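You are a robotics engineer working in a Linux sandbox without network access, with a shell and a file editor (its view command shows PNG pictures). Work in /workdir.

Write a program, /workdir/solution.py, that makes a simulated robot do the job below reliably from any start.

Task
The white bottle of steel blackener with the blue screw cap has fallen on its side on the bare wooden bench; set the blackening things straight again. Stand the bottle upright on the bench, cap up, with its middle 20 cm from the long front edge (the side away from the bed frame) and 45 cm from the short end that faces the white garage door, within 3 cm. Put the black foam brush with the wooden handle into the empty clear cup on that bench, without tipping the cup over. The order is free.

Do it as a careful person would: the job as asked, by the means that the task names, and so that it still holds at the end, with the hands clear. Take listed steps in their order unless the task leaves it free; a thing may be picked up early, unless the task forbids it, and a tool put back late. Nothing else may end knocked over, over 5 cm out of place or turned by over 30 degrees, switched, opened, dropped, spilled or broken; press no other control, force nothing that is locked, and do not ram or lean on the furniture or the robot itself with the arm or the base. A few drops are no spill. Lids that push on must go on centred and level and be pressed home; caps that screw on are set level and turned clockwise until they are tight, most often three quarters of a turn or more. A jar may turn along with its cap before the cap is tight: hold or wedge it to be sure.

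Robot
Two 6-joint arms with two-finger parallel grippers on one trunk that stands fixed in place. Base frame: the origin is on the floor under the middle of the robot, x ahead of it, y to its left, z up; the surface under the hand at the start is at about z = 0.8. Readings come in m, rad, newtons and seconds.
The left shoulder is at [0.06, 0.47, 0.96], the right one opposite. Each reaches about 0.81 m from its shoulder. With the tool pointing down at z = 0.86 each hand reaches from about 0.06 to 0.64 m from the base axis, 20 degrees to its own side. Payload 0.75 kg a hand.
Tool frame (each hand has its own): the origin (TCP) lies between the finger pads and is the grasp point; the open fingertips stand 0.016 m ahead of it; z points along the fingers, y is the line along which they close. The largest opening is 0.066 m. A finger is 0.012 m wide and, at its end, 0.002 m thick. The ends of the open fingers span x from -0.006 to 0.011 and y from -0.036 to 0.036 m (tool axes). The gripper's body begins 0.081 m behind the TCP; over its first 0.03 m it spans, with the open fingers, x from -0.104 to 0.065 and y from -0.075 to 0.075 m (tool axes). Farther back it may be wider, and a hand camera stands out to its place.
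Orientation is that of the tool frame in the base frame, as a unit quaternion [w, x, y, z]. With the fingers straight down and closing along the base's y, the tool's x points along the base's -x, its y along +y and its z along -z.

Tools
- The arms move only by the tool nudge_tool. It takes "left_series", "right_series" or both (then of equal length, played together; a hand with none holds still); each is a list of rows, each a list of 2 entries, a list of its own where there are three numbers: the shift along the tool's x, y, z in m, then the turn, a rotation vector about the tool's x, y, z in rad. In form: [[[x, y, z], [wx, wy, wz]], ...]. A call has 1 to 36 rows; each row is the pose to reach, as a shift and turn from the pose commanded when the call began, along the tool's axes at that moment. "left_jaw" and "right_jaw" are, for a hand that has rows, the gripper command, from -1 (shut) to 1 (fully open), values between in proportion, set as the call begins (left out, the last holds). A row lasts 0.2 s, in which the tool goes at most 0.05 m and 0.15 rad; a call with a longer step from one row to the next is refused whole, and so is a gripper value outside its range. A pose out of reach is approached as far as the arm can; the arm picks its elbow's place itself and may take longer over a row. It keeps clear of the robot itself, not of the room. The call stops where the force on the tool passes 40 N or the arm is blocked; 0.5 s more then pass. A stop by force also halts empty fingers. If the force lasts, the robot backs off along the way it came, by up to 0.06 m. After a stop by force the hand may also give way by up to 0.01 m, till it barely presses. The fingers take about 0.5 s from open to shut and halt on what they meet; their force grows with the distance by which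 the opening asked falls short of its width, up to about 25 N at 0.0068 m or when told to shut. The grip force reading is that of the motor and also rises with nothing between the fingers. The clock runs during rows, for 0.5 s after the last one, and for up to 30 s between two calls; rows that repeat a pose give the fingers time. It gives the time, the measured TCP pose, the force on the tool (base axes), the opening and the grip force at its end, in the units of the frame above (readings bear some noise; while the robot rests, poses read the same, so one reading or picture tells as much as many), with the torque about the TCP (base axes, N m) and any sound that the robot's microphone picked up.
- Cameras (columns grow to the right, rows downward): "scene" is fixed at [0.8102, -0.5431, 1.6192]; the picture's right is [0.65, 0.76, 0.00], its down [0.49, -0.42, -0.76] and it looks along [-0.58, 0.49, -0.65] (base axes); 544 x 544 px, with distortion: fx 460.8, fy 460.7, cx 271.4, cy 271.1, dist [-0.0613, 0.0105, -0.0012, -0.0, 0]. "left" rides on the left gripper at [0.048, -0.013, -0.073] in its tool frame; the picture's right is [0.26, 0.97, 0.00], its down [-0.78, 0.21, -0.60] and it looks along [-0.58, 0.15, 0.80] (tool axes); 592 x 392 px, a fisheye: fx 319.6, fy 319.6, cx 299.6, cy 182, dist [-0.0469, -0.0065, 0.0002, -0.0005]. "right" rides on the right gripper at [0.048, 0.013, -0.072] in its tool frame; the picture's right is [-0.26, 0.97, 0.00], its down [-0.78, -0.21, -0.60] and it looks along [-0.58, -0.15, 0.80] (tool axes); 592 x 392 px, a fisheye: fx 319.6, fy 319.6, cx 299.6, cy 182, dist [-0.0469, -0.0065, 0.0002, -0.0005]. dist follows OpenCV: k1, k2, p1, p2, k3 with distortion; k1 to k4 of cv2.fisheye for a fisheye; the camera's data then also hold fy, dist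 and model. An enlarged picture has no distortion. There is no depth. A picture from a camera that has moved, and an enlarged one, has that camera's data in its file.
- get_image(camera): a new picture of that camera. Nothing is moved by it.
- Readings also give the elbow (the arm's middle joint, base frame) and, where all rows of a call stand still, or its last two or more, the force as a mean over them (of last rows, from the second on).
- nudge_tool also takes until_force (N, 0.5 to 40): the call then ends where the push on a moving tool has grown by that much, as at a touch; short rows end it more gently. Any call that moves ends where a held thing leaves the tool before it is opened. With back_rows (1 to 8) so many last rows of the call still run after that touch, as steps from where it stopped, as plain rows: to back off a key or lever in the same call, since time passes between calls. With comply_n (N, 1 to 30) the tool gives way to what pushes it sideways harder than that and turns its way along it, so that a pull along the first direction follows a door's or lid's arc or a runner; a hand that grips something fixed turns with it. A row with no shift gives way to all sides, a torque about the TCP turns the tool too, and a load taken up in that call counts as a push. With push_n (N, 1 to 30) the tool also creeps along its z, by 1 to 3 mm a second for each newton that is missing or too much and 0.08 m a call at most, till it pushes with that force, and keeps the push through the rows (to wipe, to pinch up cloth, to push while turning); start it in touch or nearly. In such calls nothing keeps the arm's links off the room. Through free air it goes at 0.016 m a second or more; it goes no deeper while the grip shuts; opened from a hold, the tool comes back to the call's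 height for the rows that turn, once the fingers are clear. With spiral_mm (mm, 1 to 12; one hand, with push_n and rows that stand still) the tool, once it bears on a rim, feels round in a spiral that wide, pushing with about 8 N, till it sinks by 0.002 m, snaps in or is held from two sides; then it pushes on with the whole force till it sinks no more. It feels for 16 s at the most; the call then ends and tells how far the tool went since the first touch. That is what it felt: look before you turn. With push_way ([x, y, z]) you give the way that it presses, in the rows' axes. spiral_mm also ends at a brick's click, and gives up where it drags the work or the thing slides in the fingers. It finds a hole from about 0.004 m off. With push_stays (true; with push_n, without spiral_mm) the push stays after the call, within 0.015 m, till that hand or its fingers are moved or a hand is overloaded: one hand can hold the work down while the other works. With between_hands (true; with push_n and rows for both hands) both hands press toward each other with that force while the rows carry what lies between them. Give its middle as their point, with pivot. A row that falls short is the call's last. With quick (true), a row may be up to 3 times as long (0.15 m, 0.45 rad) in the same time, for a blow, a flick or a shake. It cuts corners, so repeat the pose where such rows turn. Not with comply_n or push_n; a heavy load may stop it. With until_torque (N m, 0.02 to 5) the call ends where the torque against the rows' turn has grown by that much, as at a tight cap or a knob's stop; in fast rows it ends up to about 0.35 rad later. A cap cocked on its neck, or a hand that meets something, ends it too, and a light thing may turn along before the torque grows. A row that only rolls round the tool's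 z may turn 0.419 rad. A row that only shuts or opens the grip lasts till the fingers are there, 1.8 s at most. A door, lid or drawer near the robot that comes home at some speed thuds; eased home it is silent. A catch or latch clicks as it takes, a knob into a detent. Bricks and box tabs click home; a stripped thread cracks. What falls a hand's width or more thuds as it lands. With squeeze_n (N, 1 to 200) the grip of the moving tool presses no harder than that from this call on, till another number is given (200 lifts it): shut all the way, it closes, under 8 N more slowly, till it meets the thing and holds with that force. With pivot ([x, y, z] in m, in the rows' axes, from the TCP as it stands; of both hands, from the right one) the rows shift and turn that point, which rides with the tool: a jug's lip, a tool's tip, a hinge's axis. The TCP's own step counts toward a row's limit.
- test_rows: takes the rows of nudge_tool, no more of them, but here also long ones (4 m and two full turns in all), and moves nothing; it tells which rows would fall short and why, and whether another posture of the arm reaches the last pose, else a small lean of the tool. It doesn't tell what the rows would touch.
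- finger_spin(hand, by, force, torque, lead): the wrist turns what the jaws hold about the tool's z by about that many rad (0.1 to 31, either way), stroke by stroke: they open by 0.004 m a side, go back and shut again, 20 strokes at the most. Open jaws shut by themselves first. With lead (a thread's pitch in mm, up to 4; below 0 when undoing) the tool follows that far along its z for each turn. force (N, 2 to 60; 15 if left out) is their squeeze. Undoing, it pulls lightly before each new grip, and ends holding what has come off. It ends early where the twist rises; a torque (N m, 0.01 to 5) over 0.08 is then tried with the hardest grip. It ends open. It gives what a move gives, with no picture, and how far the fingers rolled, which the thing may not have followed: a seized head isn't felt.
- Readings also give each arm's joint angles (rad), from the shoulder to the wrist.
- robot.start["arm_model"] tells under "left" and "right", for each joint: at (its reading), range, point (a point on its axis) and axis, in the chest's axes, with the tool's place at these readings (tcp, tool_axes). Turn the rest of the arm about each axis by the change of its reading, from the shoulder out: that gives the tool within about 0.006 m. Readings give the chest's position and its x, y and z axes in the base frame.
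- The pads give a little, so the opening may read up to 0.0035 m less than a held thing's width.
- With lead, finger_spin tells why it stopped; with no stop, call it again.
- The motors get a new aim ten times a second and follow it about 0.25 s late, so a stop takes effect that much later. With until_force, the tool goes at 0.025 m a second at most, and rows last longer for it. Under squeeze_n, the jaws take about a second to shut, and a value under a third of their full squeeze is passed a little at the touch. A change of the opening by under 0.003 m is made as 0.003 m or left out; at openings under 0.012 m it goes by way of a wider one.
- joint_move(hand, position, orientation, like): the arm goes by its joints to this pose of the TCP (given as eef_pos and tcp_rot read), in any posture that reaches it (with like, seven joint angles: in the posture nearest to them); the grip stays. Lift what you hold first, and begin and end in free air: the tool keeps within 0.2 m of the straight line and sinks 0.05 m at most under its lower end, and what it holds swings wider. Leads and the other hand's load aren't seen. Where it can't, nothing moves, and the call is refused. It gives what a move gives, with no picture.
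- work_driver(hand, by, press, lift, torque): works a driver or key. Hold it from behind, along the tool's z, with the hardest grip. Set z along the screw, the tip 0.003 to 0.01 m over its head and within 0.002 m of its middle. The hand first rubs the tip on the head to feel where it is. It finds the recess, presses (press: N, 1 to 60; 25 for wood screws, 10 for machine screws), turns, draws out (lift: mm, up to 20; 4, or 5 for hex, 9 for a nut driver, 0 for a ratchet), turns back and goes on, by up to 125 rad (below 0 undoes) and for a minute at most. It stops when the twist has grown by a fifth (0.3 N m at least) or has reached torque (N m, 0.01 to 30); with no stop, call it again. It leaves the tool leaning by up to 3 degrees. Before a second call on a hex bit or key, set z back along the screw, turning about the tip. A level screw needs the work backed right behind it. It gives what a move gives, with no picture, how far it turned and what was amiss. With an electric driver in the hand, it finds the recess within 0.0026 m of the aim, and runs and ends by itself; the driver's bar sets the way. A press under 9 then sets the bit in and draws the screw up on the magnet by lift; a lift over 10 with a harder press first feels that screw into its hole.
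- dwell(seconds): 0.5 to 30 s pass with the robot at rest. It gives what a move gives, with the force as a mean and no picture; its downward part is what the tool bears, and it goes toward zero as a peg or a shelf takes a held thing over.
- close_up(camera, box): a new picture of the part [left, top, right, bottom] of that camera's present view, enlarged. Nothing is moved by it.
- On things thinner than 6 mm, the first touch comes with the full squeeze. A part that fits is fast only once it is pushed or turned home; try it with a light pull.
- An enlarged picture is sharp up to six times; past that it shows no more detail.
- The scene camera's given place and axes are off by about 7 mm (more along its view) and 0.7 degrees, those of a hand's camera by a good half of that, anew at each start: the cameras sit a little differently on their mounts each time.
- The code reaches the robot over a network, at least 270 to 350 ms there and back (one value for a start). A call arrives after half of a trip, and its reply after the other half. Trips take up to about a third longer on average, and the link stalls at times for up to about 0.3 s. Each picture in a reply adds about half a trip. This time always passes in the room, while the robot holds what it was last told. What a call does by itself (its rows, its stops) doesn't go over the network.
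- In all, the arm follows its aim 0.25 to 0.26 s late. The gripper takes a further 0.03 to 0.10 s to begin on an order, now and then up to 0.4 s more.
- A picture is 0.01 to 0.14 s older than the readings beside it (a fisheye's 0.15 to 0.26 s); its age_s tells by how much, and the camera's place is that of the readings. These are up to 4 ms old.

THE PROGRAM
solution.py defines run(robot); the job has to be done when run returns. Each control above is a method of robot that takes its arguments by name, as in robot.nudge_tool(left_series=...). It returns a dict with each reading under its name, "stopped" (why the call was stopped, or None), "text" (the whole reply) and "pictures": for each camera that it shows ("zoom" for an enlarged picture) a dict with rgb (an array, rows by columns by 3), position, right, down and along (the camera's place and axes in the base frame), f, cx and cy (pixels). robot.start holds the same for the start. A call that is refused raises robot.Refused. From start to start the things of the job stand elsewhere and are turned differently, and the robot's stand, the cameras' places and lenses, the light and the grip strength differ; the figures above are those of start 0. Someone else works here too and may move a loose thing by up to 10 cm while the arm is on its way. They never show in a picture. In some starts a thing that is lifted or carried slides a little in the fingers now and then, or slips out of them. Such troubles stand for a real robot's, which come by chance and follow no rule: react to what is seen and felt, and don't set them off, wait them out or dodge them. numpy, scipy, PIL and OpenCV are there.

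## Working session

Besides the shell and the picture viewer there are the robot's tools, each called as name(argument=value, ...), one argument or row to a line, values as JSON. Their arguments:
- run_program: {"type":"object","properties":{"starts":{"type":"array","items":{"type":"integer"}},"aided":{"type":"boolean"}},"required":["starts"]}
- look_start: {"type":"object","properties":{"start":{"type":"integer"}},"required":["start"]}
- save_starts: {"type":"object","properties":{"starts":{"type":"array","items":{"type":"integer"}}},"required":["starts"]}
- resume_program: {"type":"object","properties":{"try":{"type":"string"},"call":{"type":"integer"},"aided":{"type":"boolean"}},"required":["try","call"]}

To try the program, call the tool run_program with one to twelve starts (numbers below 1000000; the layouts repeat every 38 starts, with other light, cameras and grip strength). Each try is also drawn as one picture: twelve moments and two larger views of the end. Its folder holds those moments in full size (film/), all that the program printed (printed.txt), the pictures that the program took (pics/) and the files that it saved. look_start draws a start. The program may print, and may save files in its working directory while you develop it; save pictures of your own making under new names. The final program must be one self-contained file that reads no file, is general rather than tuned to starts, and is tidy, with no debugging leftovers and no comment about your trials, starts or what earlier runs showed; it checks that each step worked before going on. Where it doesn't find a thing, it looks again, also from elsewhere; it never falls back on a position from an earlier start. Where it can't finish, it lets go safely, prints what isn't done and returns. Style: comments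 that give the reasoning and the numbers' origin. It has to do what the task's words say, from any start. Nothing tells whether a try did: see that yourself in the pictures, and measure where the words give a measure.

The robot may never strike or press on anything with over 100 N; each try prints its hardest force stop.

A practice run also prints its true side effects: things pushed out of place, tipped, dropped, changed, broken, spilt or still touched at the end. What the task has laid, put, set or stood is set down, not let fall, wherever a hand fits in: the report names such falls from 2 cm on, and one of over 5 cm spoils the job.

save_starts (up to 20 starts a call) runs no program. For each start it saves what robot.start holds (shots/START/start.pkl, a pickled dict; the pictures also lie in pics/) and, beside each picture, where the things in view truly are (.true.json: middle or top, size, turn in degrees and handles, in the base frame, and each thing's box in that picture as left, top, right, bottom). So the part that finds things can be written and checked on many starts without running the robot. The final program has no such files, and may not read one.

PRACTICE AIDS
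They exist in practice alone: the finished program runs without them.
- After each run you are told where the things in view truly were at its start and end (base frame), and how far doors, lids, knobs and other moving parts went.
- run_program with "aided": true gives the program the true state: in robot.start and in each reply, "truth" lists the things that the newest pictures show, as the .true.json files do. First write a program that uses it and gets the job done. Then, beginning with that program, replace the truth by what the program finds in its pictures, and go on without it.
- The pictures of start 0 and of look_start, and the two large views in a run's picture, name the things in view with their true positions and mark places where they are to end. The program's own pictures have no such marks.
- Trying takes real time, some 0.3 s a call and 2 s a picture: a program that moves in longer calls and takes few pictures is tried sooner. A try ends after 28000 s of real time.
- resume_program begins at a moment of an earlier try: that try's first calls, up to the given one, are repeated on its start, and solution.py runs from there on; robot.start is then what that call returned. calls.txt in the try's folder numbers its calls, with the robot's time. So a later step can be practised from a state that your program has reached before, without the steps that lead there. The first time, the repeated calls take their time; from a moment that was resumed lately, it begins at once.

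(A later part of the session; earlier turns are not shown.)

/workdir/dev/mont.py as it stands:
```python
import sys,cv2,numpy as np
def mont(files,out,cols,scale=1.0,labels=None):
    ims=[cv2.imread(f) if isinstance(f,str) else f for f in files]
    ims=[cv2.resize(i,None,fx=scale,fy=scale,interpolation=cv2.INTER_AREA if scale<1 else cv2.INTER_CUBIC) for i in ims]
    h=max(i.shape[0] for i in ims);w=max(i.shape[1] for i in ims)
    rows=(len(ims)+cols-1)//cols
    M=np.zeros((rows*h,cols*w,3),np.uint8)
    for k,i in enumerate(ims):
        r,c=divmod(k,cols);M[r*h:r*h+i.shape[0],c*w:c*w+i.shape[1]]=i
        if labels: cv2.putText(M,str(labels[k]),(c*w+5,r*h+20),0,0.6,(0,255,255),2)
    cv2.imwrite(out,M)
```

```bash
cd /workdir; cat src/d_things.py
```

```text
# ------------------------------------------------------- finding the things

def colours(view):
    """Maps of what each pixel looks like, judged against the wood in the same picture.

    That cancels exposure and colour cast. In log(blue / red) wood is 0, things without a
    colour lie near 0.27 and the bottle's cap above 0.6.
    """
    if view.maps:
        return view.maps
    rgb = blur(view.rgb.astype(np.float32), 0.6) + 4
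    pixels = view.project(cell_to_point(np.stack(np.mgrid[30:500:4, 100:1030:4], -1)))
    top = sample(rgb, pixels[view.contains(pixels, 2)]) if view.contains(pixels, 2).any() else rgb.reshape(-1, 3)
    top = top[top.sum(1) >= 0.7 * np.percentile(top.sum(1), 90)]
    top = top[top[:, 2] / top[:, 0] <= np.percentile(top[:, 2] / top[:, 0], 60)]      # leaves the bottle out
    top = np.median(top, axis=0)
    rgb /= top
    light, tint = rgb.mean(2), np.log(rgb[..., 2] / rgb[..., 0])
    # Where the wood is overexposed its colour is lost, and only brightness tells it from steel.
    shade = 0.5 + 0.3 * ramp(top[1], 235, 255)
    wood = (ramp(np.abs(tint + 0.02), 0.17, 0.11) * ramp(light, shade, shade + 0.12)).astype(np.float32)
    dark, blue = ramp(light, 0.72, 0.5) * ramp(tint, 0.02, 0.14), ramp(tint, 0.38, 0.56)
    view.maps.update(
        wood=wood,
        white=ramp(tint, 0.04, 0.15) * ramp(light, 0.45, 0.95) * ramp(tint, 0.6, 0.45),
        blue=blue,
        cap=0.65 * dark + 0.35 * cv2.dilate(blue, disc(2)) * dark,       # in shade its blue turns grey
        black=dark * ramp(tint, 0.65, 0.5),
        rim=np.log(np.maximum(rgb[..., 2], 0.6)) / 0.2,
        dowel=np.where(wood > 0.1, (np.log(light) - 0.5 * tint) / 0.12, np.nan).astype(np.float32))
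    return view.maps


def revolved(profile, n=24):
    """Corners of a round body about z, from (z, radius) pairs."""
    return np.array([r * heading(a) + z * UP for z, r in profile for a in np.arange(n) * 2 * np.pi / n])


def edge_probes(corners, eye, reach):
    """Pairs of points just inside and outside a convex body's outline as seen from `eye`."""
    middle = corners.mean(0)
    seen = (corners - eye) @ frame(middle - eye, (0.6, 0.8, 0.1))
    loop = corners[cv2.convexHull((100 * seen[:, :2] / seen[:, 2:]).astype(np.float32), returnPoints=False)[:, 0]]
    loop = np.vstack([loop, loop[:1]])
    along = np.r_[0, np.cumsum(np.linalg.norm(np.cross(np.diff(loop, axis=0), unit(middle - eye)), axis=1))]
    marks = (np.arange(36) + 0.5) / 36 * along[-1]
    points = np.stack([np.interp(marks, along, c) for c in loop.T], -1)
    k = np.searchsorted(along, marks)
    out = unit(np.cross(loop[k] - loop[k - 1], points - eye))
    out *= np.sign(((points - middle) * out).sum(1))[:, None]
    return np.array([points - reach * out, points + reach * out])


def ridge_probes(line, eye, reach):
    """Triples of points on and to both sides of a thin line as seen from `eye`."""
    side = unit(np.cross(np.gradient(line, axis=0), line - eye))
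    return np.array([line, line - reach * side, line + reach * side])


def contrast(view, colour, points):
    """How well probes (..., 2 or 3, n, 3) in the base frame fit a picture, from -1 to 1 each; 0 if unseen."""
    pixels = view.project(points)
    values = np.moveaxis(sample(colours(view)[colour], pixels), -2, 0)
    if len(values) == 2:
        fit = values[0] - values[1]
    elif colour == "rim":
        fit = np.clip(values[0] - np.maximum(values[1], values[2]), -0.3, 1)
    else:                          # the light shades one side of the handle more than the other
        fit = np.clip(np.nan_to_num(values[0] - 0.7 * np.maximum(values[1], values[2])
                                    - 0.3 * np.minimum(values[1], values[2])), -0.3, 1)
    return fit * view.shows(pixels).all(-2)


# The shapes are measured in calibrated close-ups. The bottle's and the brush's frames have their
# origin in the end that is gripped, z toward the other end, and x up when they lie on the bench.
BOTTLE_RADIUS, BOTTLE_LENGTH = 0.035, 0.163                  # length from the cap's middle to the heel
BOTTLE_PROFILE = [(0.014, 0.016), (0.026, 0.029), (0.044, 0.0357), (BOTTLE_LENGTH, 0.0357)]
CAP_WIDTH = 0.033
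HANDLE_LENGTH, HANDLE_WIDTH, BRUSH_LENGTH = 0.110, 0.010, 0.175
FOAM = np.array([(x * t, y, z) for z, t in ((HANDLE_LENGTH, 0.008), (0.160, 0.008), (BRUSH_LENGTH, 0.002))
                 for x in (-1, 1) for y in (-0.025, 0.025)])
CUP_HEIGHT, CUP_RIM, CUP_FOOT = 0.124, 0.050, 0.036          # height and the two radii

# Each part: its colour map, its corners or centre line, and for lines the width that is probed.
BOTTLE = [("cap", revolved([(-0.008, CAP_WIDTH / 2), (0.008, CAP_WIDTH / 2)]), None),
          ("white", revolved(BOTTLE_PROFILE), None)]
BRUSH = [("black", FOAM, None),
         ("dowel", np.outer(np.linspace(0.002, HANDLE_LENGTH - 0.004, 24), UP), HANDLE_WIDTH / 2 + 0.001)]
CUP = [("rim", revolved([(CUP_HEIGHT + 0.001, CUP_RIM - 0.001)], 48), 0.004)]

SLIDE = np.array([0.012, 0.012, 0, 0, 0, 0])                 # ways a thing may differ from a guess
SLIDE_AND_TURN = np.array([0.010, 0.010, 0, 0, 0, 0.08])


def marks(shape, poses, views, reach):
    """Mean contrast [part, view, pose] of a shape at a stack of poses, with the outlines of the first."""
    out = np.zeros((len(shape), len(views), len(poses.p)))
    for j, view in enumerate(views):
        eye = poses[0].inverse()(view.pose.p)
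        least = 1.2 * np.linalg.norm(eye) / view.f[0]         # probes closer than a pixel see only blur
        for i, (colour, body, width) in enumerate(shape):
            probes = (edge_probes(body, eye, max(reach, least)) if width is None
                      else ridge_probes(body, eye, max(width, 1.5 * least)))
            points = poses(probes.reshape(-1, 3)).reshape((-1,) + probes.shape)
            out[i, j] = contrast(view, colour, points).mean(-1)
    return out


def fit_shape(shape, pose, views, doubt, pivot=0.0):
    """The pose near a guess whose outlines best fit the pictures, and each part's mark in each.

    Samples are drawn ever closer round the best ones so far, which needs no clean outline.
    Turns go about the point `pivot` m along the shape's axis.
    """
    views = [v for v in views if v.shows(v.project(pose(np.vstack([body for _, body, _ in shape])))).any()]
    if not views:
        return pose, np.zeros((len(shape), 1))
    rng = np.random.default_rng(0)
    back = Pose(-pivot * UP)
    centre, mean, root = pose @ back.inverse(), np.zeros(6), np.eye(6)
    for reach in (0.008, 0.008, 0.005, 0.005, 0.003, 0.003, 0.002, 0.0015, 0.0015, 0.0015):
        tries = np.vstack([mean, mean + rng.normal(size=(160, 6)) @ root.T]) * (doubt > 0)
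        # Squares let the pictures with a free view count most; the guess only breaks ties.
        got = marks(shape, centre.nudged(tries * doubt) @ back, views, reach)
        score = (got * np.abs(got) + 0.3 * got).sum((0, 1)) - 0.004 * (tries ** 2).sum(1)
        best = tries[np.argsort(-score)[:16]]
        mean = best.mean(0)
        root = np.linalg.cholesky(0.75 * np.cov(best.T) + 0.25 * root @ root.T + 1e-5 * np.eye(6))
    pose = centre.nudged(mean * doubt) @ back
    return pose, marks(shape, pose[None], views, 0.003)[..., 0]


def spots(views, colour, z, kernel, count):
    """Places at height z where the pictures, seen from above, best match a round pattern.

    `kernel` maps the distance from the middle to a weight.
    """
    radius = np.hypot(*np.mgrid[-44:45, -44:45]) * CELL
    weights = kernel(radius).astype(np.float32)
    total, seen = 0, 0.7
    for view in views:
        image = colours(view)[colour]
        shown = from_above(view, view.open_pixels().astype(np.float32), z)[0]
        top = from_above(view, image, z)[0]
        if colour == "rim":
            top = np.clip(cv2.morphologyEx(top, cv2.MORPH_TOPHAT, disc(3)), 0, 1)
        total, seen = total + top * shown, seen + shown
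    match = cv2.filter2D(total / seen, -1, weights / weights[weights > 0].sum())
    peaks = np.argwhere((match == cv2.dilate(match, disc(12))) & (match > 0.05))
    places = cell_to_point(peaks[np.argsort(-match[tuple(peaks.T)])], z)
    return places[places[:, 0] < 0.85][:count]               # farther things are beyond the arms


def rod(place, direction, rise=0.0):
    """Pose of the bottle or brush whose far end lies toward `direction` and `rise` rad below the near end."""
    return Pose(place, about(2, direction) @ about(1, np.pi / 2 + rise) @ about(2, np.pi))


def standing(place, direction=0.0):
    """The bottle upright on the bench."""
    return rod((place[0], place[1], BENCH_Z + BOTTLE_LENGTH), direction, np.pi / 2)


def is_upright(pose, within=0.2):
    return angle_between(pose.R[:, 2], -UP) < within


def sureness(got):
    """How surely a shape is seen: its weakest part's mark, in the pictures that show it best."""
    best = -np.sort(-got, axis=1)[:, :2]
    return float((best @ ((0.6, 0.4) if best.shape[1] == 2 else (1,))).min())


def best_fit(shape, guesses, views, doubt, pivot=0.0):
    """The guess that fits best after refining, and its sureness."""
    fits = [fit_shape(shape, guess, views, doubt(guess), pivot) for guess in guesses]
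    return max(((pose, sureness(got)) for pose, got in fits), key=lambda fit: fit[1], default=(None, 0.0))


def guess_bottle(views):
    """The bottle lying or standing: a blue cap with the white body next to it or under it."""
    def cap(r):
        return (r < 0.012) - 0.1 * ((r > 0.024) & (r < 0.036))

    found = [rod(place, a) for place in spots(views, "blue", BENCH_Z + BOTTLE_RADIUS, cap, 5)
             for a in np.radians(np.arange(0, 360, 12))]
    found += [standing(place) for place in spots(views, "blue", BENCH_Z + BOTTLE_LENGTH, cap, 4)]
    found.sort(key=lambda guess: -marks(BOTTLE, guess[None], views, 0.009).sum())
    return found[:3]


def guess_brush(views):
    """The brush lying flat: a black patch of the foam's size with a pale round handle on it."""
    def foam(r):
        return (r < 0.024) - 0.25 * ((r > 0.046) & (r < 0.06))

    # Steps of 2 degrees and 4 mm cannot miss a handle 10 mm wide; each sector shares its outlines.
    turns, aside = (a.ravel() for a in np.meshgrid(np.radians(np.roll(np.arange(0, 30, 2), 8)), np.arange(-2, 3) * 0.004))
    to_end, found = Pose(np.stack([0 * aside, aside, 0 * aside - FOAM[:, 2].mean()], -1)), []
    for place in spots(views, "black", BENCH_Z + 0.008, foam, 8):
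        for sector in np.radians(np.arange(0, 360, 30)):
            poses = rod(place, sector + turns) @ to_end
            black, handle = marks(BRUSH, poses, views, 0.008).clip(0).sum(1)
            score = handle * np.sqrt(black)
            found.append((score.max(), poses[score.argmax()]))
    found.sort(key=lambda pair: -pair[0])
    return [pose for _, pose in found[:3]]


def guess_cup(views):
    """The cup standing: its rolled rim is a thin bright ring at one height in every picture."""
    def ring(r):
        return np.exp(-((r - CUP_RIM + 0.001) / 0.002) ** 2)

    return [Pose(place - CUP_HEIGHT * UP) for place in spots(views, "rim", BENCH_Z + CUP_HEIGHT, ring, 3)]


# For each thing: its shape, first guesses and their doubt, the sureness that counts as seen, how far
# along its z its middle is, and the convex bodies that it fills.
Kind = namedtuple("Kind", "shape guesses doubt enough middle bodies")
THINGS = {
    "bottle": Kind(BOTTLE, guess_bottle, lambda pose: SLIDE if is_upright(pose) else SLIDE_AND_TURN, 0.35, 0.05,
                   [body for _, body, _ in BOTTLE]),
    "brush": Kind(BRUSH, guess_brush, lambda pose: 0.6 * SLIDE_AND_TURN, 0.25, 0.085,
                  [FOAM, revolved([(0, HANDLE_WIDTH / 2), (HANDLE_LENGTH, HANDLE_WIDTH / 2)], 8)]),
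    "cup": Kind(CUP, guess_cup, lambda pose: 0.4 * SLIDE, 0.22, 0.10,
                [revolved([(0, CUP_FOOT + 0.002), (CUP_HEIGHT + 0.002, CUP_RIM + 0.002)])])}


# ------------------------------------------------ the bench and what is in the way

def find_goal(views):
    """Where the bottle is to stand, and a test for being over the bench; None if an edge isn't seen.

    The robot stands at the long front edge, with the garage door to its left.
    """
    wood = seen = 0
    for view in views:
        shown, footprint = from_above(view, view.open_pixels().astype(np.float32))
        weight = shown * (footprint < 0.008) * (CELL / np.maximum(footprint, CELL))
        wood, seen = wood + weight * from_above(view, colours(view)["wood"])[0], seen + weight
    lead = ((2 * wood - seen) / (seen + 0.05)).astype(np.float32)      # +1 wood, -1 none, 0 unseen

    def rise(profile):
        """Cell and height of the step up that best parts no wood from wood."""
        rough = int(np.argmin(np.cumsum(profile)))
        step = np.convolve(profile, np.r_[np.ones(4), 0, -np.ones(4)] / 8, "same")
        near = np.clip(np.arange(rough - 10, rough + 11), 0, len(step) - 1)
        return near[np.argmax(step[near])], step[near].max()

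    def turned(yaw):
        to_map = cv2.getRotationMatrix2D((CELLS[1] / 2, 100), yaw, 1)
        return cv2.warpAffine(lead, to_map, CELLS[::-1], flags=cv2.INTER_LINEAR | cv2.WARP_INVERSE_MAP), to_map

    yaw = max(np.arange(-10, 10.1, 0.25), key=lambda a: rise(turned(a)[0][:300, 300:900].mean(1))[1])
    top, to_map = turned(yaw)
    front, front_step = rise(top[:300, 300:900].mean(1))
    end, end_step = rise(top[front + 15:front + 150, :600:-1].mean(0))
    if min(front_step, end_step) < 0.3:
        return None
    corner, inward = (cell_to_point((to_map @ (CELLS[1] - 1 - end, front + k, 1))[::-1]) for k in (0, 100))
    edges = Pose(corner, frame(UP, inward - corner))          # x into the bench, y toward the door
    return edges((0.20, -0.45, 0)), edges                     # the task's two measures


VOXEL = 0.01
GRID_ORIGIN, GRID = np.array([-0.1, -0.85, BENCH_Z + 0.01]), (110, 175, 45)
STAND_FRONT, STAND_TOP = 0.19, 0.84                           # the robot's own platform


def voxel_points():
    return GRID_ORIGIN + np.stack(np.mgrid[:GRID[0], :GRID[1], :GRID[2]], -1) * VOXEL


def silhouette(view, bodies):
    """Pixels covered by convex bodies, each given by its corners."""
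    mask = np.zeros(view.rgb.shape[:2], np.uint8)
    for corners in bodies:
        pixels = view.project(corners)
        if np.abs(pixels).max() < 3000:
            cv2.fillConvexPoly(mask, cv2.convexHull(np.round(pixels).astype(np.int32)), 1)
    return mask > 0


def carve(views, edges, known):
    """Heights of what stands on the bench, apart from the `known` bodies.

    Space is free where the pictures show bare wood through it. Pixels beside the bench or on a
    known body say nothing, and what is taken has to stand on something.
    """
    points = voxel_points()
    inside = edges.inverse()(points[..., 0, :])
    cells = (inside[..., 0] > 0.01) & (inside[..., 0] < 0.62) & (inside[..., 1] < -0.01) & (inside[..., 1] > -1.3)
    points = points[cells][:, :32]
    free, taken = np.zeros((2,) + points.shape[:2])
    for view in views:
        pixels = view.project(points)
        ray = points - view.pose.p
        behind = edges.inverse()(view.pose.p + ray * ((BENCH_Z - view.pose.p[2]) / np.minimum(ray[..., 2:], -1e-3)))
        over = (behind[..., 0] > 0.005) & (behind[..., 0] < 0.78) & (behind[..., 1] < -0.005) & (behind[..., 1] > -1.3)
        says = view.shows(pixels) & over & (sample(grow(silhouette(view, known), 3).astype(np.float32), pixels) < 0.5)
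        wood = sample(cv2.erode(colours(view)["wood"], disc(1)), pixels)
        free, taken = free + says * wood, taken + says * (1 - wood)
    solid = (taken > 0.5) & (free < 0.25 * taken)
    heights = np.zeros(GRID[:2], int)
    heights[cells] = np.cumprod(solid, axis=1).sum(1)
    # Low specks, and low rims round the known bodies, are knots and shadows.
    near = np.zeros(GRID[:2], np.uint8)
    for corners in known:
        outline = np.round((corners - GRID_ORIGIN)[:, 1::-1] / VOXEL).astype(np.int32)
        cv2.fillConvexPoly(near, cv2.convexHull(outline), 1)
    parts = ndimage.label(heights > 0, np.ones((3, 3)))[0]
    heights[(heights <= 2) & (grow(near, 2) | (np.bincount(parts.ravel())[parts] < 5))] = 0
    return heights


def distance_field(heights):
    """Distance from each voxel to what stands on the bench and to the robot's platform."""
    points = voxel_points()
    solid = (np.arange(GRID[2]) < heights[..., None]) | ((points[..., 0] < STAND_FRONT) & (points[..., 2] < STAND_TOP))
    return (ndimage.distance_transform_edt(~solid) - 0.5).astype(np.float32) * VOXEL


def to_cylinder(points, pose, low, high, radius, hollow=False):
    """Distance from points to a cylinder round a pose's z, or only to its wall."""
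    x, y, z = np.moveaxis(pose.inverse()(points), -1, 0)
    across, along = np.hypot(x, y) - radius, np.maximum(low - z, z - high)
    if hollow:
        across = np.abs(across)
    return np.hypot(across.clip(0), along.clip(0)) + np.maximum(across, along).clip(None, 0)
```

```bash
cd /workdir; cat src/e_place.py
```

```text
# --------------------------------------------- the workplace: looking and moving

# The left hand's first looks (the right one mirrors them): place, way of the fingers, and azimuth
# of the tool's x in degrees. They stay 0.35 m over the bench, show the work from all sides and
# turn every joint, which the calibration needs.
SURVEY = [((0.30, 0.47, 1.16), (0, 0, -1), 180), ((0.26, 0.22, 1.17), (0.3, 0, -1), 175),
          ((0.37, 0.17, 1.16), (0.15, -0.3, -1), 100), ((0.52, 0.37, 1.15), (0.35, -0.3, -1), 60),
          ((0.40, 0.30, 1.15), (0.25, 0.35, -1), -125)]
AREAS = np.array([(0.47, y, 0.82) for y in (-0.25, 0.05, 0.35)])       # 0.24 m round these is in reach
ROOM = 0.035                                          # m to keep from things: thrice the arm's lag


def effort(change):
    """Size of a change of angles, each joint weighed by how much it sweeps the hand about."""
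    return np.linalg.norm(change * (1, 1, 0.8, 0.5, 0.5, 0.25), axis=-1)


def joint_room(q):
    """How far (rad) angles are from their nearest limit; negative beyond it."""
    return np.minimum(q - LOW, HIGH - q).min(-1)


class Workplace:
    """The arms and cameras in one calibrated frame, and what is known of the bench."""

    def __init__(self, robot):
        self.robot = robot
        self.arms = [Arm(robot, side) for side in ("left", "right")]
        self.scene = View(robot.start["pictures"]["scene"])
        self.things = dict.fromkeys(THINGS)           # latest pose of each; None while held or lost
        self.sightings = dict.fromkeys(THINGS, [])    # the pictures that each pose rests on
        self.reference = self.field = self.edges = self.goal = None
        self.rng = np.random.default_rng(0)

    def other(self, arm):
        return self.arms[arm is self.arms[0]]

    @staticmethod
    def posture(arm, look, lift=0.0):
        place, way, azimuth = look
        mirror = np.array([1, arm.sign, 1])
        return arm.angles(Pose(mirror * place + lift * UP, frame(mirror * way, mirror * heading(np.radians(azimuth)))))

    def close_up(self, camera, view, target, radius):
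        """An enlarged picture of the ball round `target`, placed like `view`; None if it isn't in sight."""
        size, pixel = np.array(view.rgb.shape[1::-1]) - 1, view.project(target)
        if not view.contains(pixel):
            return None
        half = int(np.clip(radius * view.f[0] / np.linalg.norm(target - view.pose.p), 45, size.min() // 2))
        middle = np.clip(pixel, half, size - half).astype(int)
        zoom = picture(self.robot, camera, np.r_[middle - half, middle + half]).placed(view.pose)
        if view.hidden is not None:
            pixels = np.stack(np.meshgrid(*map(np.arange, zoom.rgb.shape[1::-1])), -1)
            zoom.hidden = sample(view.hidden.astype(np.float32), view.project(view.pose(zoom.lens_rays(pixels)))) > 0.5
        return zoom

    def survey(self):
        """Look all round, calibrate cameras and arms on the wood's grain, and map the bench."""
        scene, grains, shots, placed = [self.scene], [Grain.of(self.scene)], [], {}
        for lift in (0.0, -0.025):                    # the second round only if too little was made out
            for look in SURVEY:
                play({arm: arm.rows_to(between(arm.q, self.posture(arm, look, lift)), FAST) for arm in self.arms},
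                     left_jaw=1, right_jaw=1)
                if look is SURVEY[0]:                 # the arms are out of the scene camera's way
                    tiles = [v for v in (self.close_up("scene", self.scene, a, 0.24) for a in AREAS) if v]
                    scene, grains = scene + tiles, grains + [Grain.of(v) for v in tiles]
                shots += [(arm, arm.solve(arm.read), picture(self.robot, arm.side)) for arm in self.arms]
            for k in 2 * list(range(len(shots))):     # each placed picture widens the map for the rest
                view = None if k in placed else register(shots[k][2], Grain.merged(grains))
                if view:
                    placed[k] = view
                    grains.append(Grain.of(view))
            if all(sum(shots[k][0] is arm for k in placed) >= 3 for arm in self.arms):
                break
        else:
            raise Setback("the hands' cameras could not be placed on the bench")
        scene, *hands = adjust([scene] + [[view] for view in placed.values()])
        for k, (view,) in zip(placed, hands):
            shots[k][0].fixes.append((shots[k][1], view))
        carry = calibrate(self.arms, free_map=True)
        views = [view.placed(carry(view.pose)) for view in scene]
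        self.scene = views[0]
        for arm in self.arms:
            find_fingers(arm, [view for owner, _, view in shots if owner is arm])
            for _, view in arm.fixes:
                view.hidden = arm.hidden
                views.append(view)
        self.reference = Grain.merged([Grain.of(view) for view in views])
        measured = find_goal(views)
        if measured is None:
            raise Setback("the bench's edges were not made out")
        self.goal, self.edges = measured
        for name in THINGS:
            self.locate(name, views[1:])
        known = [pose(body) for name, pose in self.things.items() if pose for body in THINGS[name].bodies]
        self.field = distance_field(carve(views, self.edges, known))

    def look(self, target, radius, arms):
        """New pictures of the ball round `target` from the scene camera and from these empty hands."""
        views = [self.close_up("scene", self.scene, target, radius)]
        for arm in arms:
            view = picture(self.robot, arm.side).placed(arm.camera_at(arm.q))
            view.hidden = arm.hidden
            fix = register(view, self.reference)
            print("   fix", arm.side, fix and ((fix.pose.minus(view.pose) * 1e3).round(1), fix.good, round(fix.spread * 1e3, 1)))  #DBG
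            # Farther from the calibrated arm's word than this, the match is a false one.
            if fix and np.all(np.abs(fix.pose.minus(view.pose)) < HAND_DOUBT * 0.6 + 3 * fix.spread):
                arm.fixes.append((arm.solve(arm.read), fix))
                calibrate([arm], free_map=False)
                view = fix if fix.spread < 0.0015 else view.placed(arm.camera_at(arm.q))
            views.append(view)
            if np.linalg.norm(target - view.pose.p) > 1.6 * radius:
                views.append(self.close_up(arm.side, view, target, radius))
        return [view for view in views if view]

    def locate(self, name, views):
        """Update a thing's pose from these pictures; tells whether it was seen."""
        kind, last = THINGS[name], self.things[name]
        pose, sure = best_fit(kind.shape, kind.guesses(views) + ([last] if last else []), views, kind.doubt, kind.middle)
        print("  ", name, "sure %.2f" % sure, pose and (pose.p.round(4), pose.R[:, 2].round(2)))  #DBG
        if sure < kind.enough:
            return False
        if last and np.abs((pose(kind.bodies[0]) - last(kind.bodies[0])).mean(0)).max() < 0.008:
            views = self.sightings[name][-6:] + views     # it has not been moved, so those still count
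            pose = fit_shape(kind.shape, pose, views, kind.doubt(pose) / 2, kind.middle)[0]
        self.things[name], self.sightings[name] = pose, views
        return True

    def middle(self, name):
        return self.things[name](THINGS[name].middle * UP)

    def seek(self, name, first=None):
        """Look for a thing from fresh sides: where it should be, then all over the bench."""
        if first is None and self.things[name]:
            first = self.middle(name)
        for target in ([] if first is None else [first]) + 2 * list(AREAS):
            movers = [arm for arm in self.arms if arm.gap > OPEN - 0.004]
            for arm in movers:
                near = self.posture(arm, SURVEY[self.rng.integers(1, len(SURVEY) - 1)])
                self.watch(arm, target, near, 0.35)
            if self.locate(name, self.look(target, 0.22, movers)):
                return
        self.things[name] = None
        raise Setback("the %s was not found" % name)

    def free_space(self, points, ignore=(), hollow=False):
        """Distance from points to whatever stands on the bench."""
        cells = np.moveaxis((points - GRID_ORIGIN) / VOXEL, -1, 0)
        room = ndimage.map_coordinates(self.field, cells, order=1, mode="nearest")
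        sizes = {"bottle": (0, BOTTLE_LENGTH, BOTTLE_RADIUS), "cup": (0, CUP_HEIGHT, CUP_RIM, hollow),
                 "brush": (0, BRUSH_LENGTH, 0.015)}
        for name, pose in self.things.items():
            if pose and name not in ignore:
                room = np.minimum(room, to_cylinder(points, pose, *sizes[name]))
        return room

    def clearance(self, arm, q, gap, ignore=(), hollow=False, low=False):
        """Least distance from the arm at each of a stack of angles to things and to the bench.

        With `low` the fingers may come down to the bench.
        """
        centres, radii = arm.balls(q, gap)
        room = self.free_space(centres, ignore, hollow) - radii
        height = centres[..., 2] - BENCH_Z - radii
        return np.minimum(room.min(-1), height[..., 2 * len(FINGER_BALLS) * low:].min(-1))

    def apart(self, arm, q, other_q):
        """Least distance from the arm at each of a stack of angles to the other one along a way."""
        centres, radii = arm.balls(q, OPEN)
        others = self.other(arm).balls(other_q, OPEN)[0].reshape(-1, 3)
        return (cKDTree(others).query(centres)[0] - radii).min(-1) - 0.035

    def hazard(self, arm, ways, gap, **how):
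        """Cost of each of a stack of ways, from how near it comes to things and to the joints' limits."""
        limits = joint_room(ways).min(-1)
        steps = np.diff(ways, axis=-2)
        able = (limits > 0) & (np.abs(steps).max((-1, -2)) < 0.5)      # a larger step is a joint's wrap
        free = np.zeros(able.shape)
        free[able] = self.clearance(arm, ways[able], gap, **how).min(-1)
        cost = 3 * ramp(free, ROOM, 0) ** 2 + 1.5 * ramp(limits, 0.3, 0) ** 2
        return np.where(free > 0, cost + 0.15 * effort(steps).sum(-1), np.inf)

    def travel(self, arm, goal, load=None, pace=FAST):
        """Go to these angles through free air; `load` is balls (x, y, z, radius) in the tool's frame."""
        start = arm.q

        def room(q):
            free = np.minimum(self.clearance(arm, q, arm.gap), self.apart(arm, q, self.other(arm).q) - 0.02)
            if load is None:
                return free, 0.0
            centres = arm.tool_at(q)(load[:, :3])
            free = np.minimum(free, (np.minimum(self.free_space(centres), centres[..., 2] - BENCH_Z) - load[:, 3]).min(-1))
            # Should the load slip, it is to land on the bench, and from no great height.
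            x, _, z = np.moveaxis(self.edges.inverse()(centres.mean(-2)), -1, 0)
            return free, 6 * ramp(x, 0.10, 0.0) + 2 * ramp(z, 0.15, 0.45)

        least = min(room(np.array([start, goal]))[0].min() - 0.004, 0.015)
        share = np.linspace(0, 1, 41)[:, None]
        best, shift = (np.inf, None), np.zeros((2, 6))
        for spread in (0.0, 0.35, 0.2, 0.1, 0.6, 0.3, 0.15):
            # Bow the straight way by two humps, an early and a late one.
            humps = shift + spread * self.rng.normal(size=(250 if spread else 1, 2, 6))
            ways = (start + (goal - start) * share + 6.75 * share * (1 - share)
                    * ((1 - share) * humps[:, :1] + share * humps[:, 1:]))
            free, risk = room(ways)
            steps = effort(np.diff(ways, axis=1))
            beyond = (np.minimum(joint_room(ways[:, [0, -1]]).min(), 0) - joint_room(ways)).clip(0).max(1)
            cost = (steps * (1 + risk + 40 * ramp(free, ROOM, -ROOM) ** 2)[:, 1:]).sum(1)
            cost += 1000 * ((least - free.min(1)).clip(0) + beyond)
            k = cost.argmin()
            if cost[k] < best[0]:
                best, shift = (cost[k], ways[k], free[k].min() >= least and beyond[k] < 0.02), humps[k]
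            if best[2] and (spread == 0.1 or load is None and free[k, 2:-2].min() > ROOM):
                break
        if not best[2]:
            raise Setback("no free way for the %s arm" % arm.side)
        arm.follow(best[1][1:], pace)

    def watch(self, arm, target, near, distance, other_way=None):
        """Bring a hand's camera to a free view of `target`, in a posture like `near`.

        It keeps off `other_way`, the angles that the other arm is about to go through.
        """
        azimuth, slope, reach, roll = (a.ravel() for a in np.meshgrid(
            np.radians(np.arange(0, 360, 20)), np.radians([30, 45, 60, 75]), distance * np.array([0.8, 1, 1.3, 1.7]),
            np.radians(np.arange(0, 360, 30))))
        sight = rod(target, azimuth, slope) @ Pose(-reach[:, None] * UP, about(2, roll))
        # The target is to show above the fingertips, 16 degrees from the tool's z.
        q = arm.angles(sight @ Pose((0, 0, 0), about(1, 0.28)) @ Pose(-arm.to_camera.p))
        able = joint_room(q) > 0.05
        q, slope, reach, eyes = q[able], slope[able], reach[able], sight.p[able]
        other_q = np.vstack([self.other(arm).q] + ([] if other_way is None else [other_way]))
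        free = np.minimum(self.clearance(arm, q, OPEN), self.apart(arm, q, other_q) - 0.04)
        line = target + unit(eyes - target)[:, None] * np.linspace(0.05, 1, 20)[:, None] * reach[:, None, None]
        blocked = self.free_space(line, THINGS).min(1)
        if other_way is not None:
            balls = cKDTree(self.other(arm).balls(other_way[-1], 0)[0][4:])
            blocked = np.minimum(blocked, balls.query(line)[0].min(1) - 0.03)
        camera = arm.camera_at(q)
        axis = camera.R[..., 2]
        ahead = self.edges.inverse()(camera.p + axis * (BENCH_Z - camera.p[:, 2:]) / np.minimum(axis[:, 2:], -0.1))
        cost = (0.6 * effort(q - near) + np.abs(np.log(reach / distance))
                + 0.8 * ramp(slope, 1.1, 0.3) + 2 * ramp(blocked, 0.03, 0) + 1000 * (ROOM + 0.01 - free).clip(0)
                # The grain has to fill much of the picture.
                + 1.5 * ramp(np.linalg.norm(ahead - self.edges.inverse()(target), axis=1), 0.12, 0.5)
                + ramp(ahead[:, 0], 0.08, -0.05)
                # A side that the scene camera doesn't see tells more.
                + 0.6 * ramp(unit(eyes - target) @ unit(self.scene.pose.p - target), 0.6, 1))
        if len(cost) and cost.min() < 10:
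            self.travel(arm, q[cost.argmin()])

    def park(self, arm):
        self.travel(arm, self.posture(arm, SURVEY[0]))
```

```bash
cd /workdir; cat src/f_job.py; cat dev/build.sh dev/rec.py dev/pics.py
```

```text
# ------------------------------------------------------------------ the job
#
# Both things lie flat and have to end upright. Each is taken by its upper end with the fingers
# leaning toward the other end, so that a quarter turn leaves the hand leaning the other way.

# `grip` is the tool's pose in the thing's frame, `inward` the angles from before the grasp to it,
# `outward` those from the grasp on, and `onward` those at the thing's new place.
Plan = namedtuple("Plan", "arm grip gap inward outward onward target final")
STANDOFF = 0.07                    # m before a grasp and after letting go; the fingers are clear by then
HOVER = 0.012                      # m under the carried bottle: more than the arm's error, and no fall
BRUSH_HOLD = 0.03                  # m from the handle's end: room to slide, yet the fingers stay over the rim
BRUSH_DEPTH = 0.008                # the handle's axis is 8 mm up, so with this the fingertips just touch the bench
BRUSH_LEAN = 0.21                  # rad; at 0.34 the handle would touch the rim
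BRUSH_GAP = 0.04                   # fingers this far apart pass the handle with 15 mm to each side


def grips(tilts, along, depth):
    """Tool poses in a thing's frame, with the hand's camera on either side, and the tilt of each.

    The fingers close across the axis, `along` it from the origin, with the axis `depth` ahead of the TCP.
    """
    tilt, flip, along = (a.ravel() for a in np.meshgrid(np.radians(tilts), (0, np.pi), along))
    pad = Pose((-0.003, 0, -depth))                   # the pads' middle is 3 mm off the TCP (task text)
    return Pose(along[:, None] * UP, about(1, tilt - np.pi / 2) @ about(2, flip)) @ pad, tilt


def backed(tools, n=5):
    """Ways that end at these tool poses and begin STANDOFF behind them."""
    return tools[..., None] @ Pose(-np.linspace(STANDOFF, 0, n)[:, None] * UP)


def straight(start, end, n=8):
    return start.nudged(np.linspace(0, 1, n)[:, None] * end.minus(start))


def likeness(arm, q, last):
    """A small bonus for grasps like the last plan's, so that near ties don't swap the hand about."""
    if last is None or last.arm is not arm:
        return 0.0
    return 0.6 * ramp(np.abs(q - last.inward[-1]).max(-1), 0.5, 0.1)


def raising(bottle, goal, turns, late):
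    """Ways of the bottle from where it is to upright over the goal, for each turn about the vertical.

    Held by its cap it is too heavy to keep level, so its heel slides on the bench at first.
    From 30 degrees on the heel is lifted, since a hand a little too low would then bend the grip.
    """
    share = np.linspace(0, 1, 24)
    ahead = bottle.R[:, 0] + bottle.R[:, 2]
    first = np.arcsin(np.clip(-bottle.R[2, 2], 0, 1))
    rise = first + (np.pi / 2 - first) * share
    place = bottle.p + (goal - bottle.p) * ramp(share, 0.08, 1)[:, None]
    place[:, 2] = (BENCH_Z + BOTTLE_RADIUS * np.cos(rise) + BOTTLE_LENGTH * np.sin(rise)
                   + HOVER * ramp(rise, 0.5, 0.95) * ramp(share, 0, 0.08))
    return rod(place, np.arctan2(ahead[1], ahead[0]) + turns[:, None] * share ** late, rise)


def plan_bottle(place, last):
    bottle, best = place.things["bottle"], (np.inf, None)
    if is_upright(bottle):                            # any side will do, and no turn is needed
        starts, turns = [standing(bottle.p, a) for a in np.radians(np.arange(0, 360, 15))], np.zeros(1)
        options, tilt = grips([30, 45, 60, 75], -0.001, 0.001)
    else:
        starts, turns = [bottle], np.radians(np.arange(-180, 181, 15))
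        options, tilt = grips([15, 30, 45, 55], -0.001, 0.001)
    for start, late, arm in itertools.product(starts, (1, 2.5)[:len(turns)], place.arms):
        poses = raising(start, place.goal, turns, late)
        body = place.free_space(poses(np.outer((0.06, 0.10, 0.14), UP)), ["bottle"]).min((1, 2)) - BOTTLE_RADIUS
        inward = arm.angles(backed(start @ options))
        tools = poses @ options[:, None, None]
        outward, onward = arm.angles(tools), arm.angles(backed(tools[:, :, -1].shifted(-HOVER * UP)))
        cost = ((place.hazard(arm, inward, OPEN, ignore=["bottle"]) - likeness(arm, inward[:, -1], last)
                 + 2 * (tilt - np.pi / 4) ** 2)[:, None]
                + place.hazard(arm, outward, CAP_WIDTH, ignore=["bottle"]) / 2
                + place.hazard(arm, onward, OPEN, ignore=["bottle"]) / 2
                + 0.3 * np.abs(turns) + 3 * ramp(body, 0.015, -0.015) ** 2)
        g, t = np.unravel_index(cost.argmin(), cost.shape)
        if cost[g, t] < best[0]:
            best = (cost[g, t], Plan(arm, options[g], OPEN, inward[g], outward[g, t], onward[g, t], place.goal + 0.08 * UP, True))
            dbg = (arm.side, np.degrees(tilt[g]).round(), g >= len(tilt) // 2, np.degrees(turns[t]).round(), late)  #DBG
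    if best[1] is None:
        raise Setback("no grasp of the bottle's cap is in reach")
    print("   plan bottle %.2f" % best[0], *dbg)  #DBG
    return best[1]


def insertions(place, arm, grip):
    """Ways that lower the gripped brush into the cup, from all sides and leaning both ways; and their costs."""
    direction, lean = (a.ravel() for a in np.meshgrid(np.radians(np.arange(0, 360, 10)), (-BRUSH_LEAN, BRUSH_LEAN)))
    # The foam's tip goes from 25 mm over the rim to 3 mm over the cup's floor, which is 3 mm thick.
    tips = place.things["cup"].p + np.linspace(CUP_HEIGHT + 0.025, 0.006, 9)[:, None] * UP
    tools = rod(tips, direction[:, None], np.pi / 2 - lean[:, None]) @ Pose(-BRUSH_LENGTH * UP) @ grip
    ways = arm.angles(tools)
    both = np.concatenate([ways, arm.angles(backed(tools[:, -1]))[:, ::-1]], 1)
    return ways, place.hazard(arm, both, BRUSH_GAP, ignore=["brush"], hollow=True)


def brush_grasps(place, arm, tools):
    """Ways in to the brush and up from it, for tool poses on its handle; and their costs."""
    inward = arm.angles(backed(tools))
    outward = arm.angles(tools[..., None].shifted(np.linspace(0, 0.06, 4)[:, None] * UP))
    cost = np.maximum(*(place.hazard(arm, way, BRUSH_GAP, ignore=["brush"], low=True) for way in (inward, outward)))
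    return inward, outward, cost


def open_spots(place):
    """Poses in which the brush could lie well on the bench and clear of everything."""
    x, y, direction = (a.ravel() for a in np.meshgrid(
        np.arange(0.07, 0.3, 0.045), np.arange(-1.2, -0.4, 0.045), np.radians(np.arange(0, 360, 30))))
    poses = rod(place.edges(np.stack([x, y, 0 * x + 0.008], -1)), direction)
    line = poses(np.outer(np.linspace(0, BRUSH_LENGTH, 8), UP))
    return poses[(place.free_space(line, ["brush"]).min(1) > 0.045) & (place.edges.inverse()(line)[..., 0].min(1) > 0.05)]


def plan_brush(place, last):
    """A grasp that brings the brush into the cup, or else one that first lays it somewhere handier."""
    brush, cup = place.things["brush"], place.things["cup"]
    options, tilt = grips([0, 15, 30, 45], BRUSH_HOLD, BRUSH_DEPTH)
    spots_, best = open_spots(place), (np.inf, None)
    from_spot = np.full(len(spots_.p), np.inf)
    for arm in place.arms:
        inward, outward, taking = brush_grasps(place, arm, brush @ options)
        later = brush_grasps(place, arm, spots_[:, None] @ options)[2]
        for g in range(len(tilt)):
            ways, cost = insertions(place, arm, options[g])
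            from_spot = np.minimum(from_spot, later[:, g] + cost.min())
            cost += taking[g] - likeness(arm, inward[g, -1], last) + 0.3 * effort(ways[:, 0] - outward[g, -1])
            if cost.min() < best[0]:
                best = (cost.min(), Plan(arm, options[g], BRUSH_GAP, inward[g], outward[g], ways[cost.argmin()],
                                         cup.p + 0.14 * UP, True))
                dbg = (arm.side, np.degrees(tilt[g]).round(), g >= len(tilt) // 2, divmod(int(cost.argmin()), 36), taking[g].round(2))  #DBG
    # For laying it elsewhere any part of the handle will do, and the hand may lean either way.
    options, tilt = grips(np.arange(-45, 46, 15), (0.03, 0.055, 0.08), BRUSH_DEPTH)
    handy = np.argsort(from_spot + 2 * np.linalg.norm(spots_.p - brush.p, axis=1))[:120]
    for arm in place.arms:
        inward, outward, taking = brush_grasps(place, arm, brush @ options)
        _, laying, cost = brush_grasps(place, arm, spots_[handy, None] @ options)
        cost += (taking - likeness(arm, inward[:, -1], last) + 0.3 * tilt ** 2 + from_spot[handy, None]
                 + 0.4 * effort(laying[:, :, -1] - outward[:, -1]) + 1.6)      # the 1.6 is for handling it twice
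        k, g = np.unravel_index(cost.argmin(), cost.shape)
        if cost[k, g] < best[0]:
            best = (cost[k, g], Plan(arm, options[g], BRUSH_GAP, inward[g], outward[g], laying[k, g, ::-1],
                                     spots_[handy[k]](0.085 * UP), False))
            dbg = ("SHIFT", arm.side, np.degrees(tilt[g]).round(), options[g].p[2].round(2), taking[g].round(2), spots_[handy[k]].p[:2], spots_[handy[k]].R[:2, 2].round(1))  #DBG
    if best[1] is None:
        raise Setback("no grasp of the brush is in reach")
    print("   plan brush %.2f" % best[0], *dbg)  #DBG
    return best[1]


def approach(place, name, planner):
    """Bring a hand before the thing, planning anew after each look, since it may be moved meanwhile."""
    plan = posted = None
    for _ in range(8):
        plan = planner(place, plan)
        arm, other = plan.arm, place.other(plan.arm)
        way = np.vstack([plan.inward, plan.outward[::3], plan.onward[::-2]])
        miss = arm.tool.minus(arm.tool_at(plan.inward[0]))
        if posted is not other or place.apart(other, other.q, way) < ROOM:
            # The other hand is to watch the new place; this one first takes a close look from above.
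            place.watch(other, plan.target, place.posture(other, SURVEY[1]), 0.33, way)
            place.watch(arm, place.middle(name), plan.inward[0], 0.22)
            posted, arms = other, [arm]
        elif np.linalg.norm(miss[:3]) < 0.015 and np.linalg.norm(miss[3:]) < 0.15:
            return plan
        else:
            place.travel(arm, plan.inward[0])
            arms = [arm]
        views = place.look(place.middle(name), 0.15, arms)
        if not place.locate(name, views):
            # The hand may hide the rest, but its own camera has to show the end to be gripped.
            end = THINGS[name].shape[name == "brush":][:1]
            if fit_shape(end, place.things[name], views, SLIDE / 6)[1].max() < 0.35:
                place.seek(name)
                posted = None
    raise Setback("the %s did not stay put" % name)


def holds(arm, width):
    """Whether the opening fits a thing of this width; it may read 3.5 mm less (task text)."""
    return width - 0.005 < arm.gap < width + 0.004


def take(place, name, plan, width):
    arm = plan.arm
    arm.follow(plan.inward[:-1], STEADY, **arm.jaw(plan.gap))
    arm.settle(plan.inward[-2])
    arm.follow(plan.inward[-1:], SLOW, touching=name == "brush")
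    if name == "bottle":
        arm.settle(plan.inward[-1], 0.0015)
    print("   at grasp", (arm.tool.minus(arm.tool_at(plan.inward[-1])) * 1e3).round(1))  #DBG
    picture(place.robot, arm.side)  #DBG
    arm.grip(0)
    print("   gap", arm.gap)  #DBG
    if not holds(arm, width):
        raise Setback("the fingers missed the %s" % name)
    place.things[name] = None


def grip_seen(place, arm, grip, part, pivot, target, radius):
    """The grip as the other cameras show it, since a thing may turn or slide in the fingers; and their pictures."""
    views = place.look(target, radius, [place.other(arm)])
    at = arm.tool @ grip.inverse() @ Pose(pivot * UP)
    guesses = [at.nudged(np.r_[0, 0, 0, a * arm.tool.R[:, 1]]) @ Pose((slid - pivot) * UP)
               for a in np.arange(-0.6, 0.61, 0.06) for slid in (0, 0.012)]
    guesses.sort(key=lambda guess: -marks([part], guess[None], views, 0.008).sum())
    pose, sure = best_fit([part], guesses[:2] + [arm.tool @ grip.inverse()], views,
                          lambda guess: np.r_[[0.004] * 3, [0.05] * 3], pivot)
    print("   in hand sure %.2f" % sure, (pose.minus(arm.tool @ grip.inverse()) * 1e3).round(0), pose.p.round(4), pose.R[:, 2].round(3))  #DBG
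    return (pose.inverse() @ arm.tool if sure > 0.3 else None), views


def let_go(place, arm, gap):
    """Open and draw back along the fingers."""
    arm.grip(gap)
    ways = arm.angles(backed(arm.tool)[::-1])
    if joint_room(ways).min() < -0.2:                 # no room behind, so straight up
        ways = arm.angles(straight(arm.tool, arm.tool.shifted(STANDOFF * UP)))
    arm.follow(ways, STEADY)
    if gap < OPEN:
        arm.grip(OPEN)


def bottle_done(place):
    """Upright, and within half of the task's 3 cm; the rest is for the error of measuring."""
    bottle = place.things["bottle"]
    return is_upright(bottle) and np.linalg.norm((bottle.p - place.goal)[:2]) < 0.015


def carry_bottle(place, plan):
    arm, grip = plan.arm, plan.grip
    arm.follow(plan.outward, SLOW * 1.2)
    for _ in range(4):
        if not holds(arm, CAP_WIDTH):
            raise Setback("the bottle slipped out")
        seen = grip_seen(place, arm, grip, BOTTLE[1], 0.0, plan.target, 0.14)[0]
        grip = seen or grip
        now = arm.tool @ grip.inverse()
        lean = angle_between(now.R[:, 2], -UP)
        upright = Pose(standing(place.goal).p + HOVER * UP, turn(lean * unit(np.cross(now.R[:, 2], -UP))) @ now.R)
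        if lean < 0.04 and np.linalg.norm(now.p - upright.p) < 0.008:
            break
        # Any turn about the vertical will do, so take the one that suits the arm.
        spins = np.radians(np.arange(-40, 41, 10))
        ways = np.array([arm.angles(straight(now, upright.nudged(np.r_[0, 0, 0, spin * UP])) @ grip) for spin in spins])
        cost = place.hazard(arm, ways, CAP_WIDTH) + np.abs(spins)
        if not np.isfinite(cost.min()):
            break
        arm.follow(ways[cost.argmin()], SLOW)
        arm.settle(ways[cost.argmin(), -1], 0.003)
    now = arm.tool @ grip.inverse()
    if not is_upright(now, 0.25):                     # it would topple from about 0.42 rad
        raise Setback("the bottle could not be brought upright")
    # Aiming 3 mm too low leaves it standing for sure, pressed by a few newtons.
    down = arm.tool.shifted((BENCH_Z + BOTTLE_LENGTH - 0.003 - now.p[2]) * UP)
    arm.follow(arm.angles(straight(arm.tool, down)), SLOW / 2, touching=True)
    print("   down", (arm.tool.minus(down) * 1e3).round(1))  #DBG
    let_go(place, arm, OPEN)
    place.things["bottle"] = standing(now.p)


def brush_load(grip):
    """Balls that cover the gripped brush, in the tool's frame."""
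    balls = np.array([(0, 0, z, 0.007) for z in (0.005, 0.04, 0.07, 0.10)]
                     + [(0, y, z, 0.014) for y in (-0.014, 0.014) for z in (0.125, 0.162)])
    return np.c_[grip.inverse()(balls[:, :3]), balls[:, 3]]


def lay_brush(place, plan, way):
    """Carry the brush to the head of a way down to the bench, and lay it there."""
    arm = plan.arm
    place.travel(arm, way[0], brush_load(plan.grip), STEADY)
    arm.follow(way[:-1], STEADY)
    arm.settle(way[-2], 0.003)
    arm.follow(way[-1:], SLOW, touching=True)
    laid = arm.tool @ plan.grip.inverse()
    let_go(place, arm, BRUSH_GAP)
    place.things["brush"] = rod(np.r_[laid.p[:2], BENCH_Z + BRUSH_DEPTH], np.arctan2(laid.R[1, 2], laid.R[0, 2]))


def carry_brush(place, plan):
    arm, grip = plan.arm, plan.grip
    arm.follow(plan.outward, STEADY)
    if not plan.final:
        return lay_brush(place, plan, plan.onward)
    way = plan.onward
    for _ in range(6):
        if not holds(arm, HANDLE_WIDTH):
            raise Setback("the brush slipped out")
        if effort(way[0] - arm.q) > 0.1:
            place.travel(arm, way[0], brush_load(grip), STEADY * 1.5)
        arm.settle(way[0], 0.003)
        seen, views = grip_seen(place, arm, grip, BRUSH[0], BRUSH_HOLD, place.things["cup"].p + 0.15 * UP, 0.17)
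        grip = seen or grip
        if not place.locate("cup", views):
            place.seek("cup")
        ways, cost = insertions(place, arm, grip)
        cost += 2 * effort(ways[:, 0] - arm.q)
        if not np.isfinite(cost.min()):
            raise Setback("the cup is out of reach with this grip")
        way = ways[cost.argmin()]
        miss = arm.tool.minus(arm.tool_at(way[0]))
        print("   over cup", (miss * 1e3).round(1))  #DBG
        if np.linalg.norm(miss[:3]) < 0.012 and np.linalg.norm(miss[3:]) < 0.1 and holds(arm, HANDLE_WIDTH):
            break
    else:
        raise Setback("the brush did not come over the cup")
    arm.follow(way[:2], SLOW)
    arm.settle(way[1], 0.003)
    arm.follow(way[2:], SLOW * 1.5)
    print("   in cup", (arm.tool.minus(arm.tool_at(way[-1])) * 1e3).round(1))  #DBG
    picture(place.robot, "scene")  #DBG
    brush = arm.tool @ grip.inverse()
    let_go(place, arm, BRUSH_GAP)
    place.things["brush"] = brush


def run(robot):
    place = Workplace(robot)
    place.survey()
    print("goal", place.goal)
    plan = approach(place, "bottle", plan_bottle)
    take(place, "bottle", plan, CAP_WIDTH)
    carry_bottle(place, plan)
    place.locate("bottle", place.look(place.middle("bottle"), 0.2, place.arms))
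    print("bottle done", bottle_done(place), place.things["bottle"].p - place.goal)
    for _ in range(2):
        plan = approach(place, "brush", plan_brush)
        take(place, "brush", plan, HANDLE_WIDTH)
        carry_brush(place, plan)
        if plan.final:
            break
    place.watch(plan.arm, place.middle("cup"), plan.arm.q, 0.25)
    place.locate("cup", place.look(place.middle("cup"), 0.13, place.arms))
    for arm in place.arms:
        place.park(arm)
cd /workdir; { cat src/?_*.py; echo 'np.set_printoptions(precision=3,suppress=True,linewidth=200)'; cat dev/rec.py; } > solution.py; python -m pyflakes solution.py 2>/dev/null || python -c "compile(open('solution.py').read(),'s','exec')"


# ---- development only
import pickle as _pk
class _Rec:
    def __init__(s,robot):
        s.r=robot;s.start=robot.start;s.Refused=robot.Refused;s.log=[('start',{},robot.start)]
    def __getattr__(s,name):
        def f(**k):
            try: r=getattr(s.r,name)(**k)
            except s.Refused as e:
                print('REFUSED',name,e);raise
            s.log.append((name,k,r));return r
        return f
_run=run
def run(robot):
    R=_Rec(robot)
    try:_run(R)
    finally:_pk.dump(R.log,open('log.pkl','wb'))
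import sys,glob;sys.path.insert(0,'/workdir/dev')
from mont import mont
import os
d=sys.argv[1];cols=int(sys.argv[2]) if len(sys.argv)>2 else 4;sc=float(sys.argv[3]) if len(sys.argv)>3 else 0.8
f=sorted(x for x in glob.glob(d+'/pics/*.png') if '/000_' not in x)
if len(sys.argv)>4: f=eval('f['+sys.argv[4]+']')
mont(f,'/workdir/dev/o.png',cols,sc,[os.path.basename(x)[:-4] for x in f])
```

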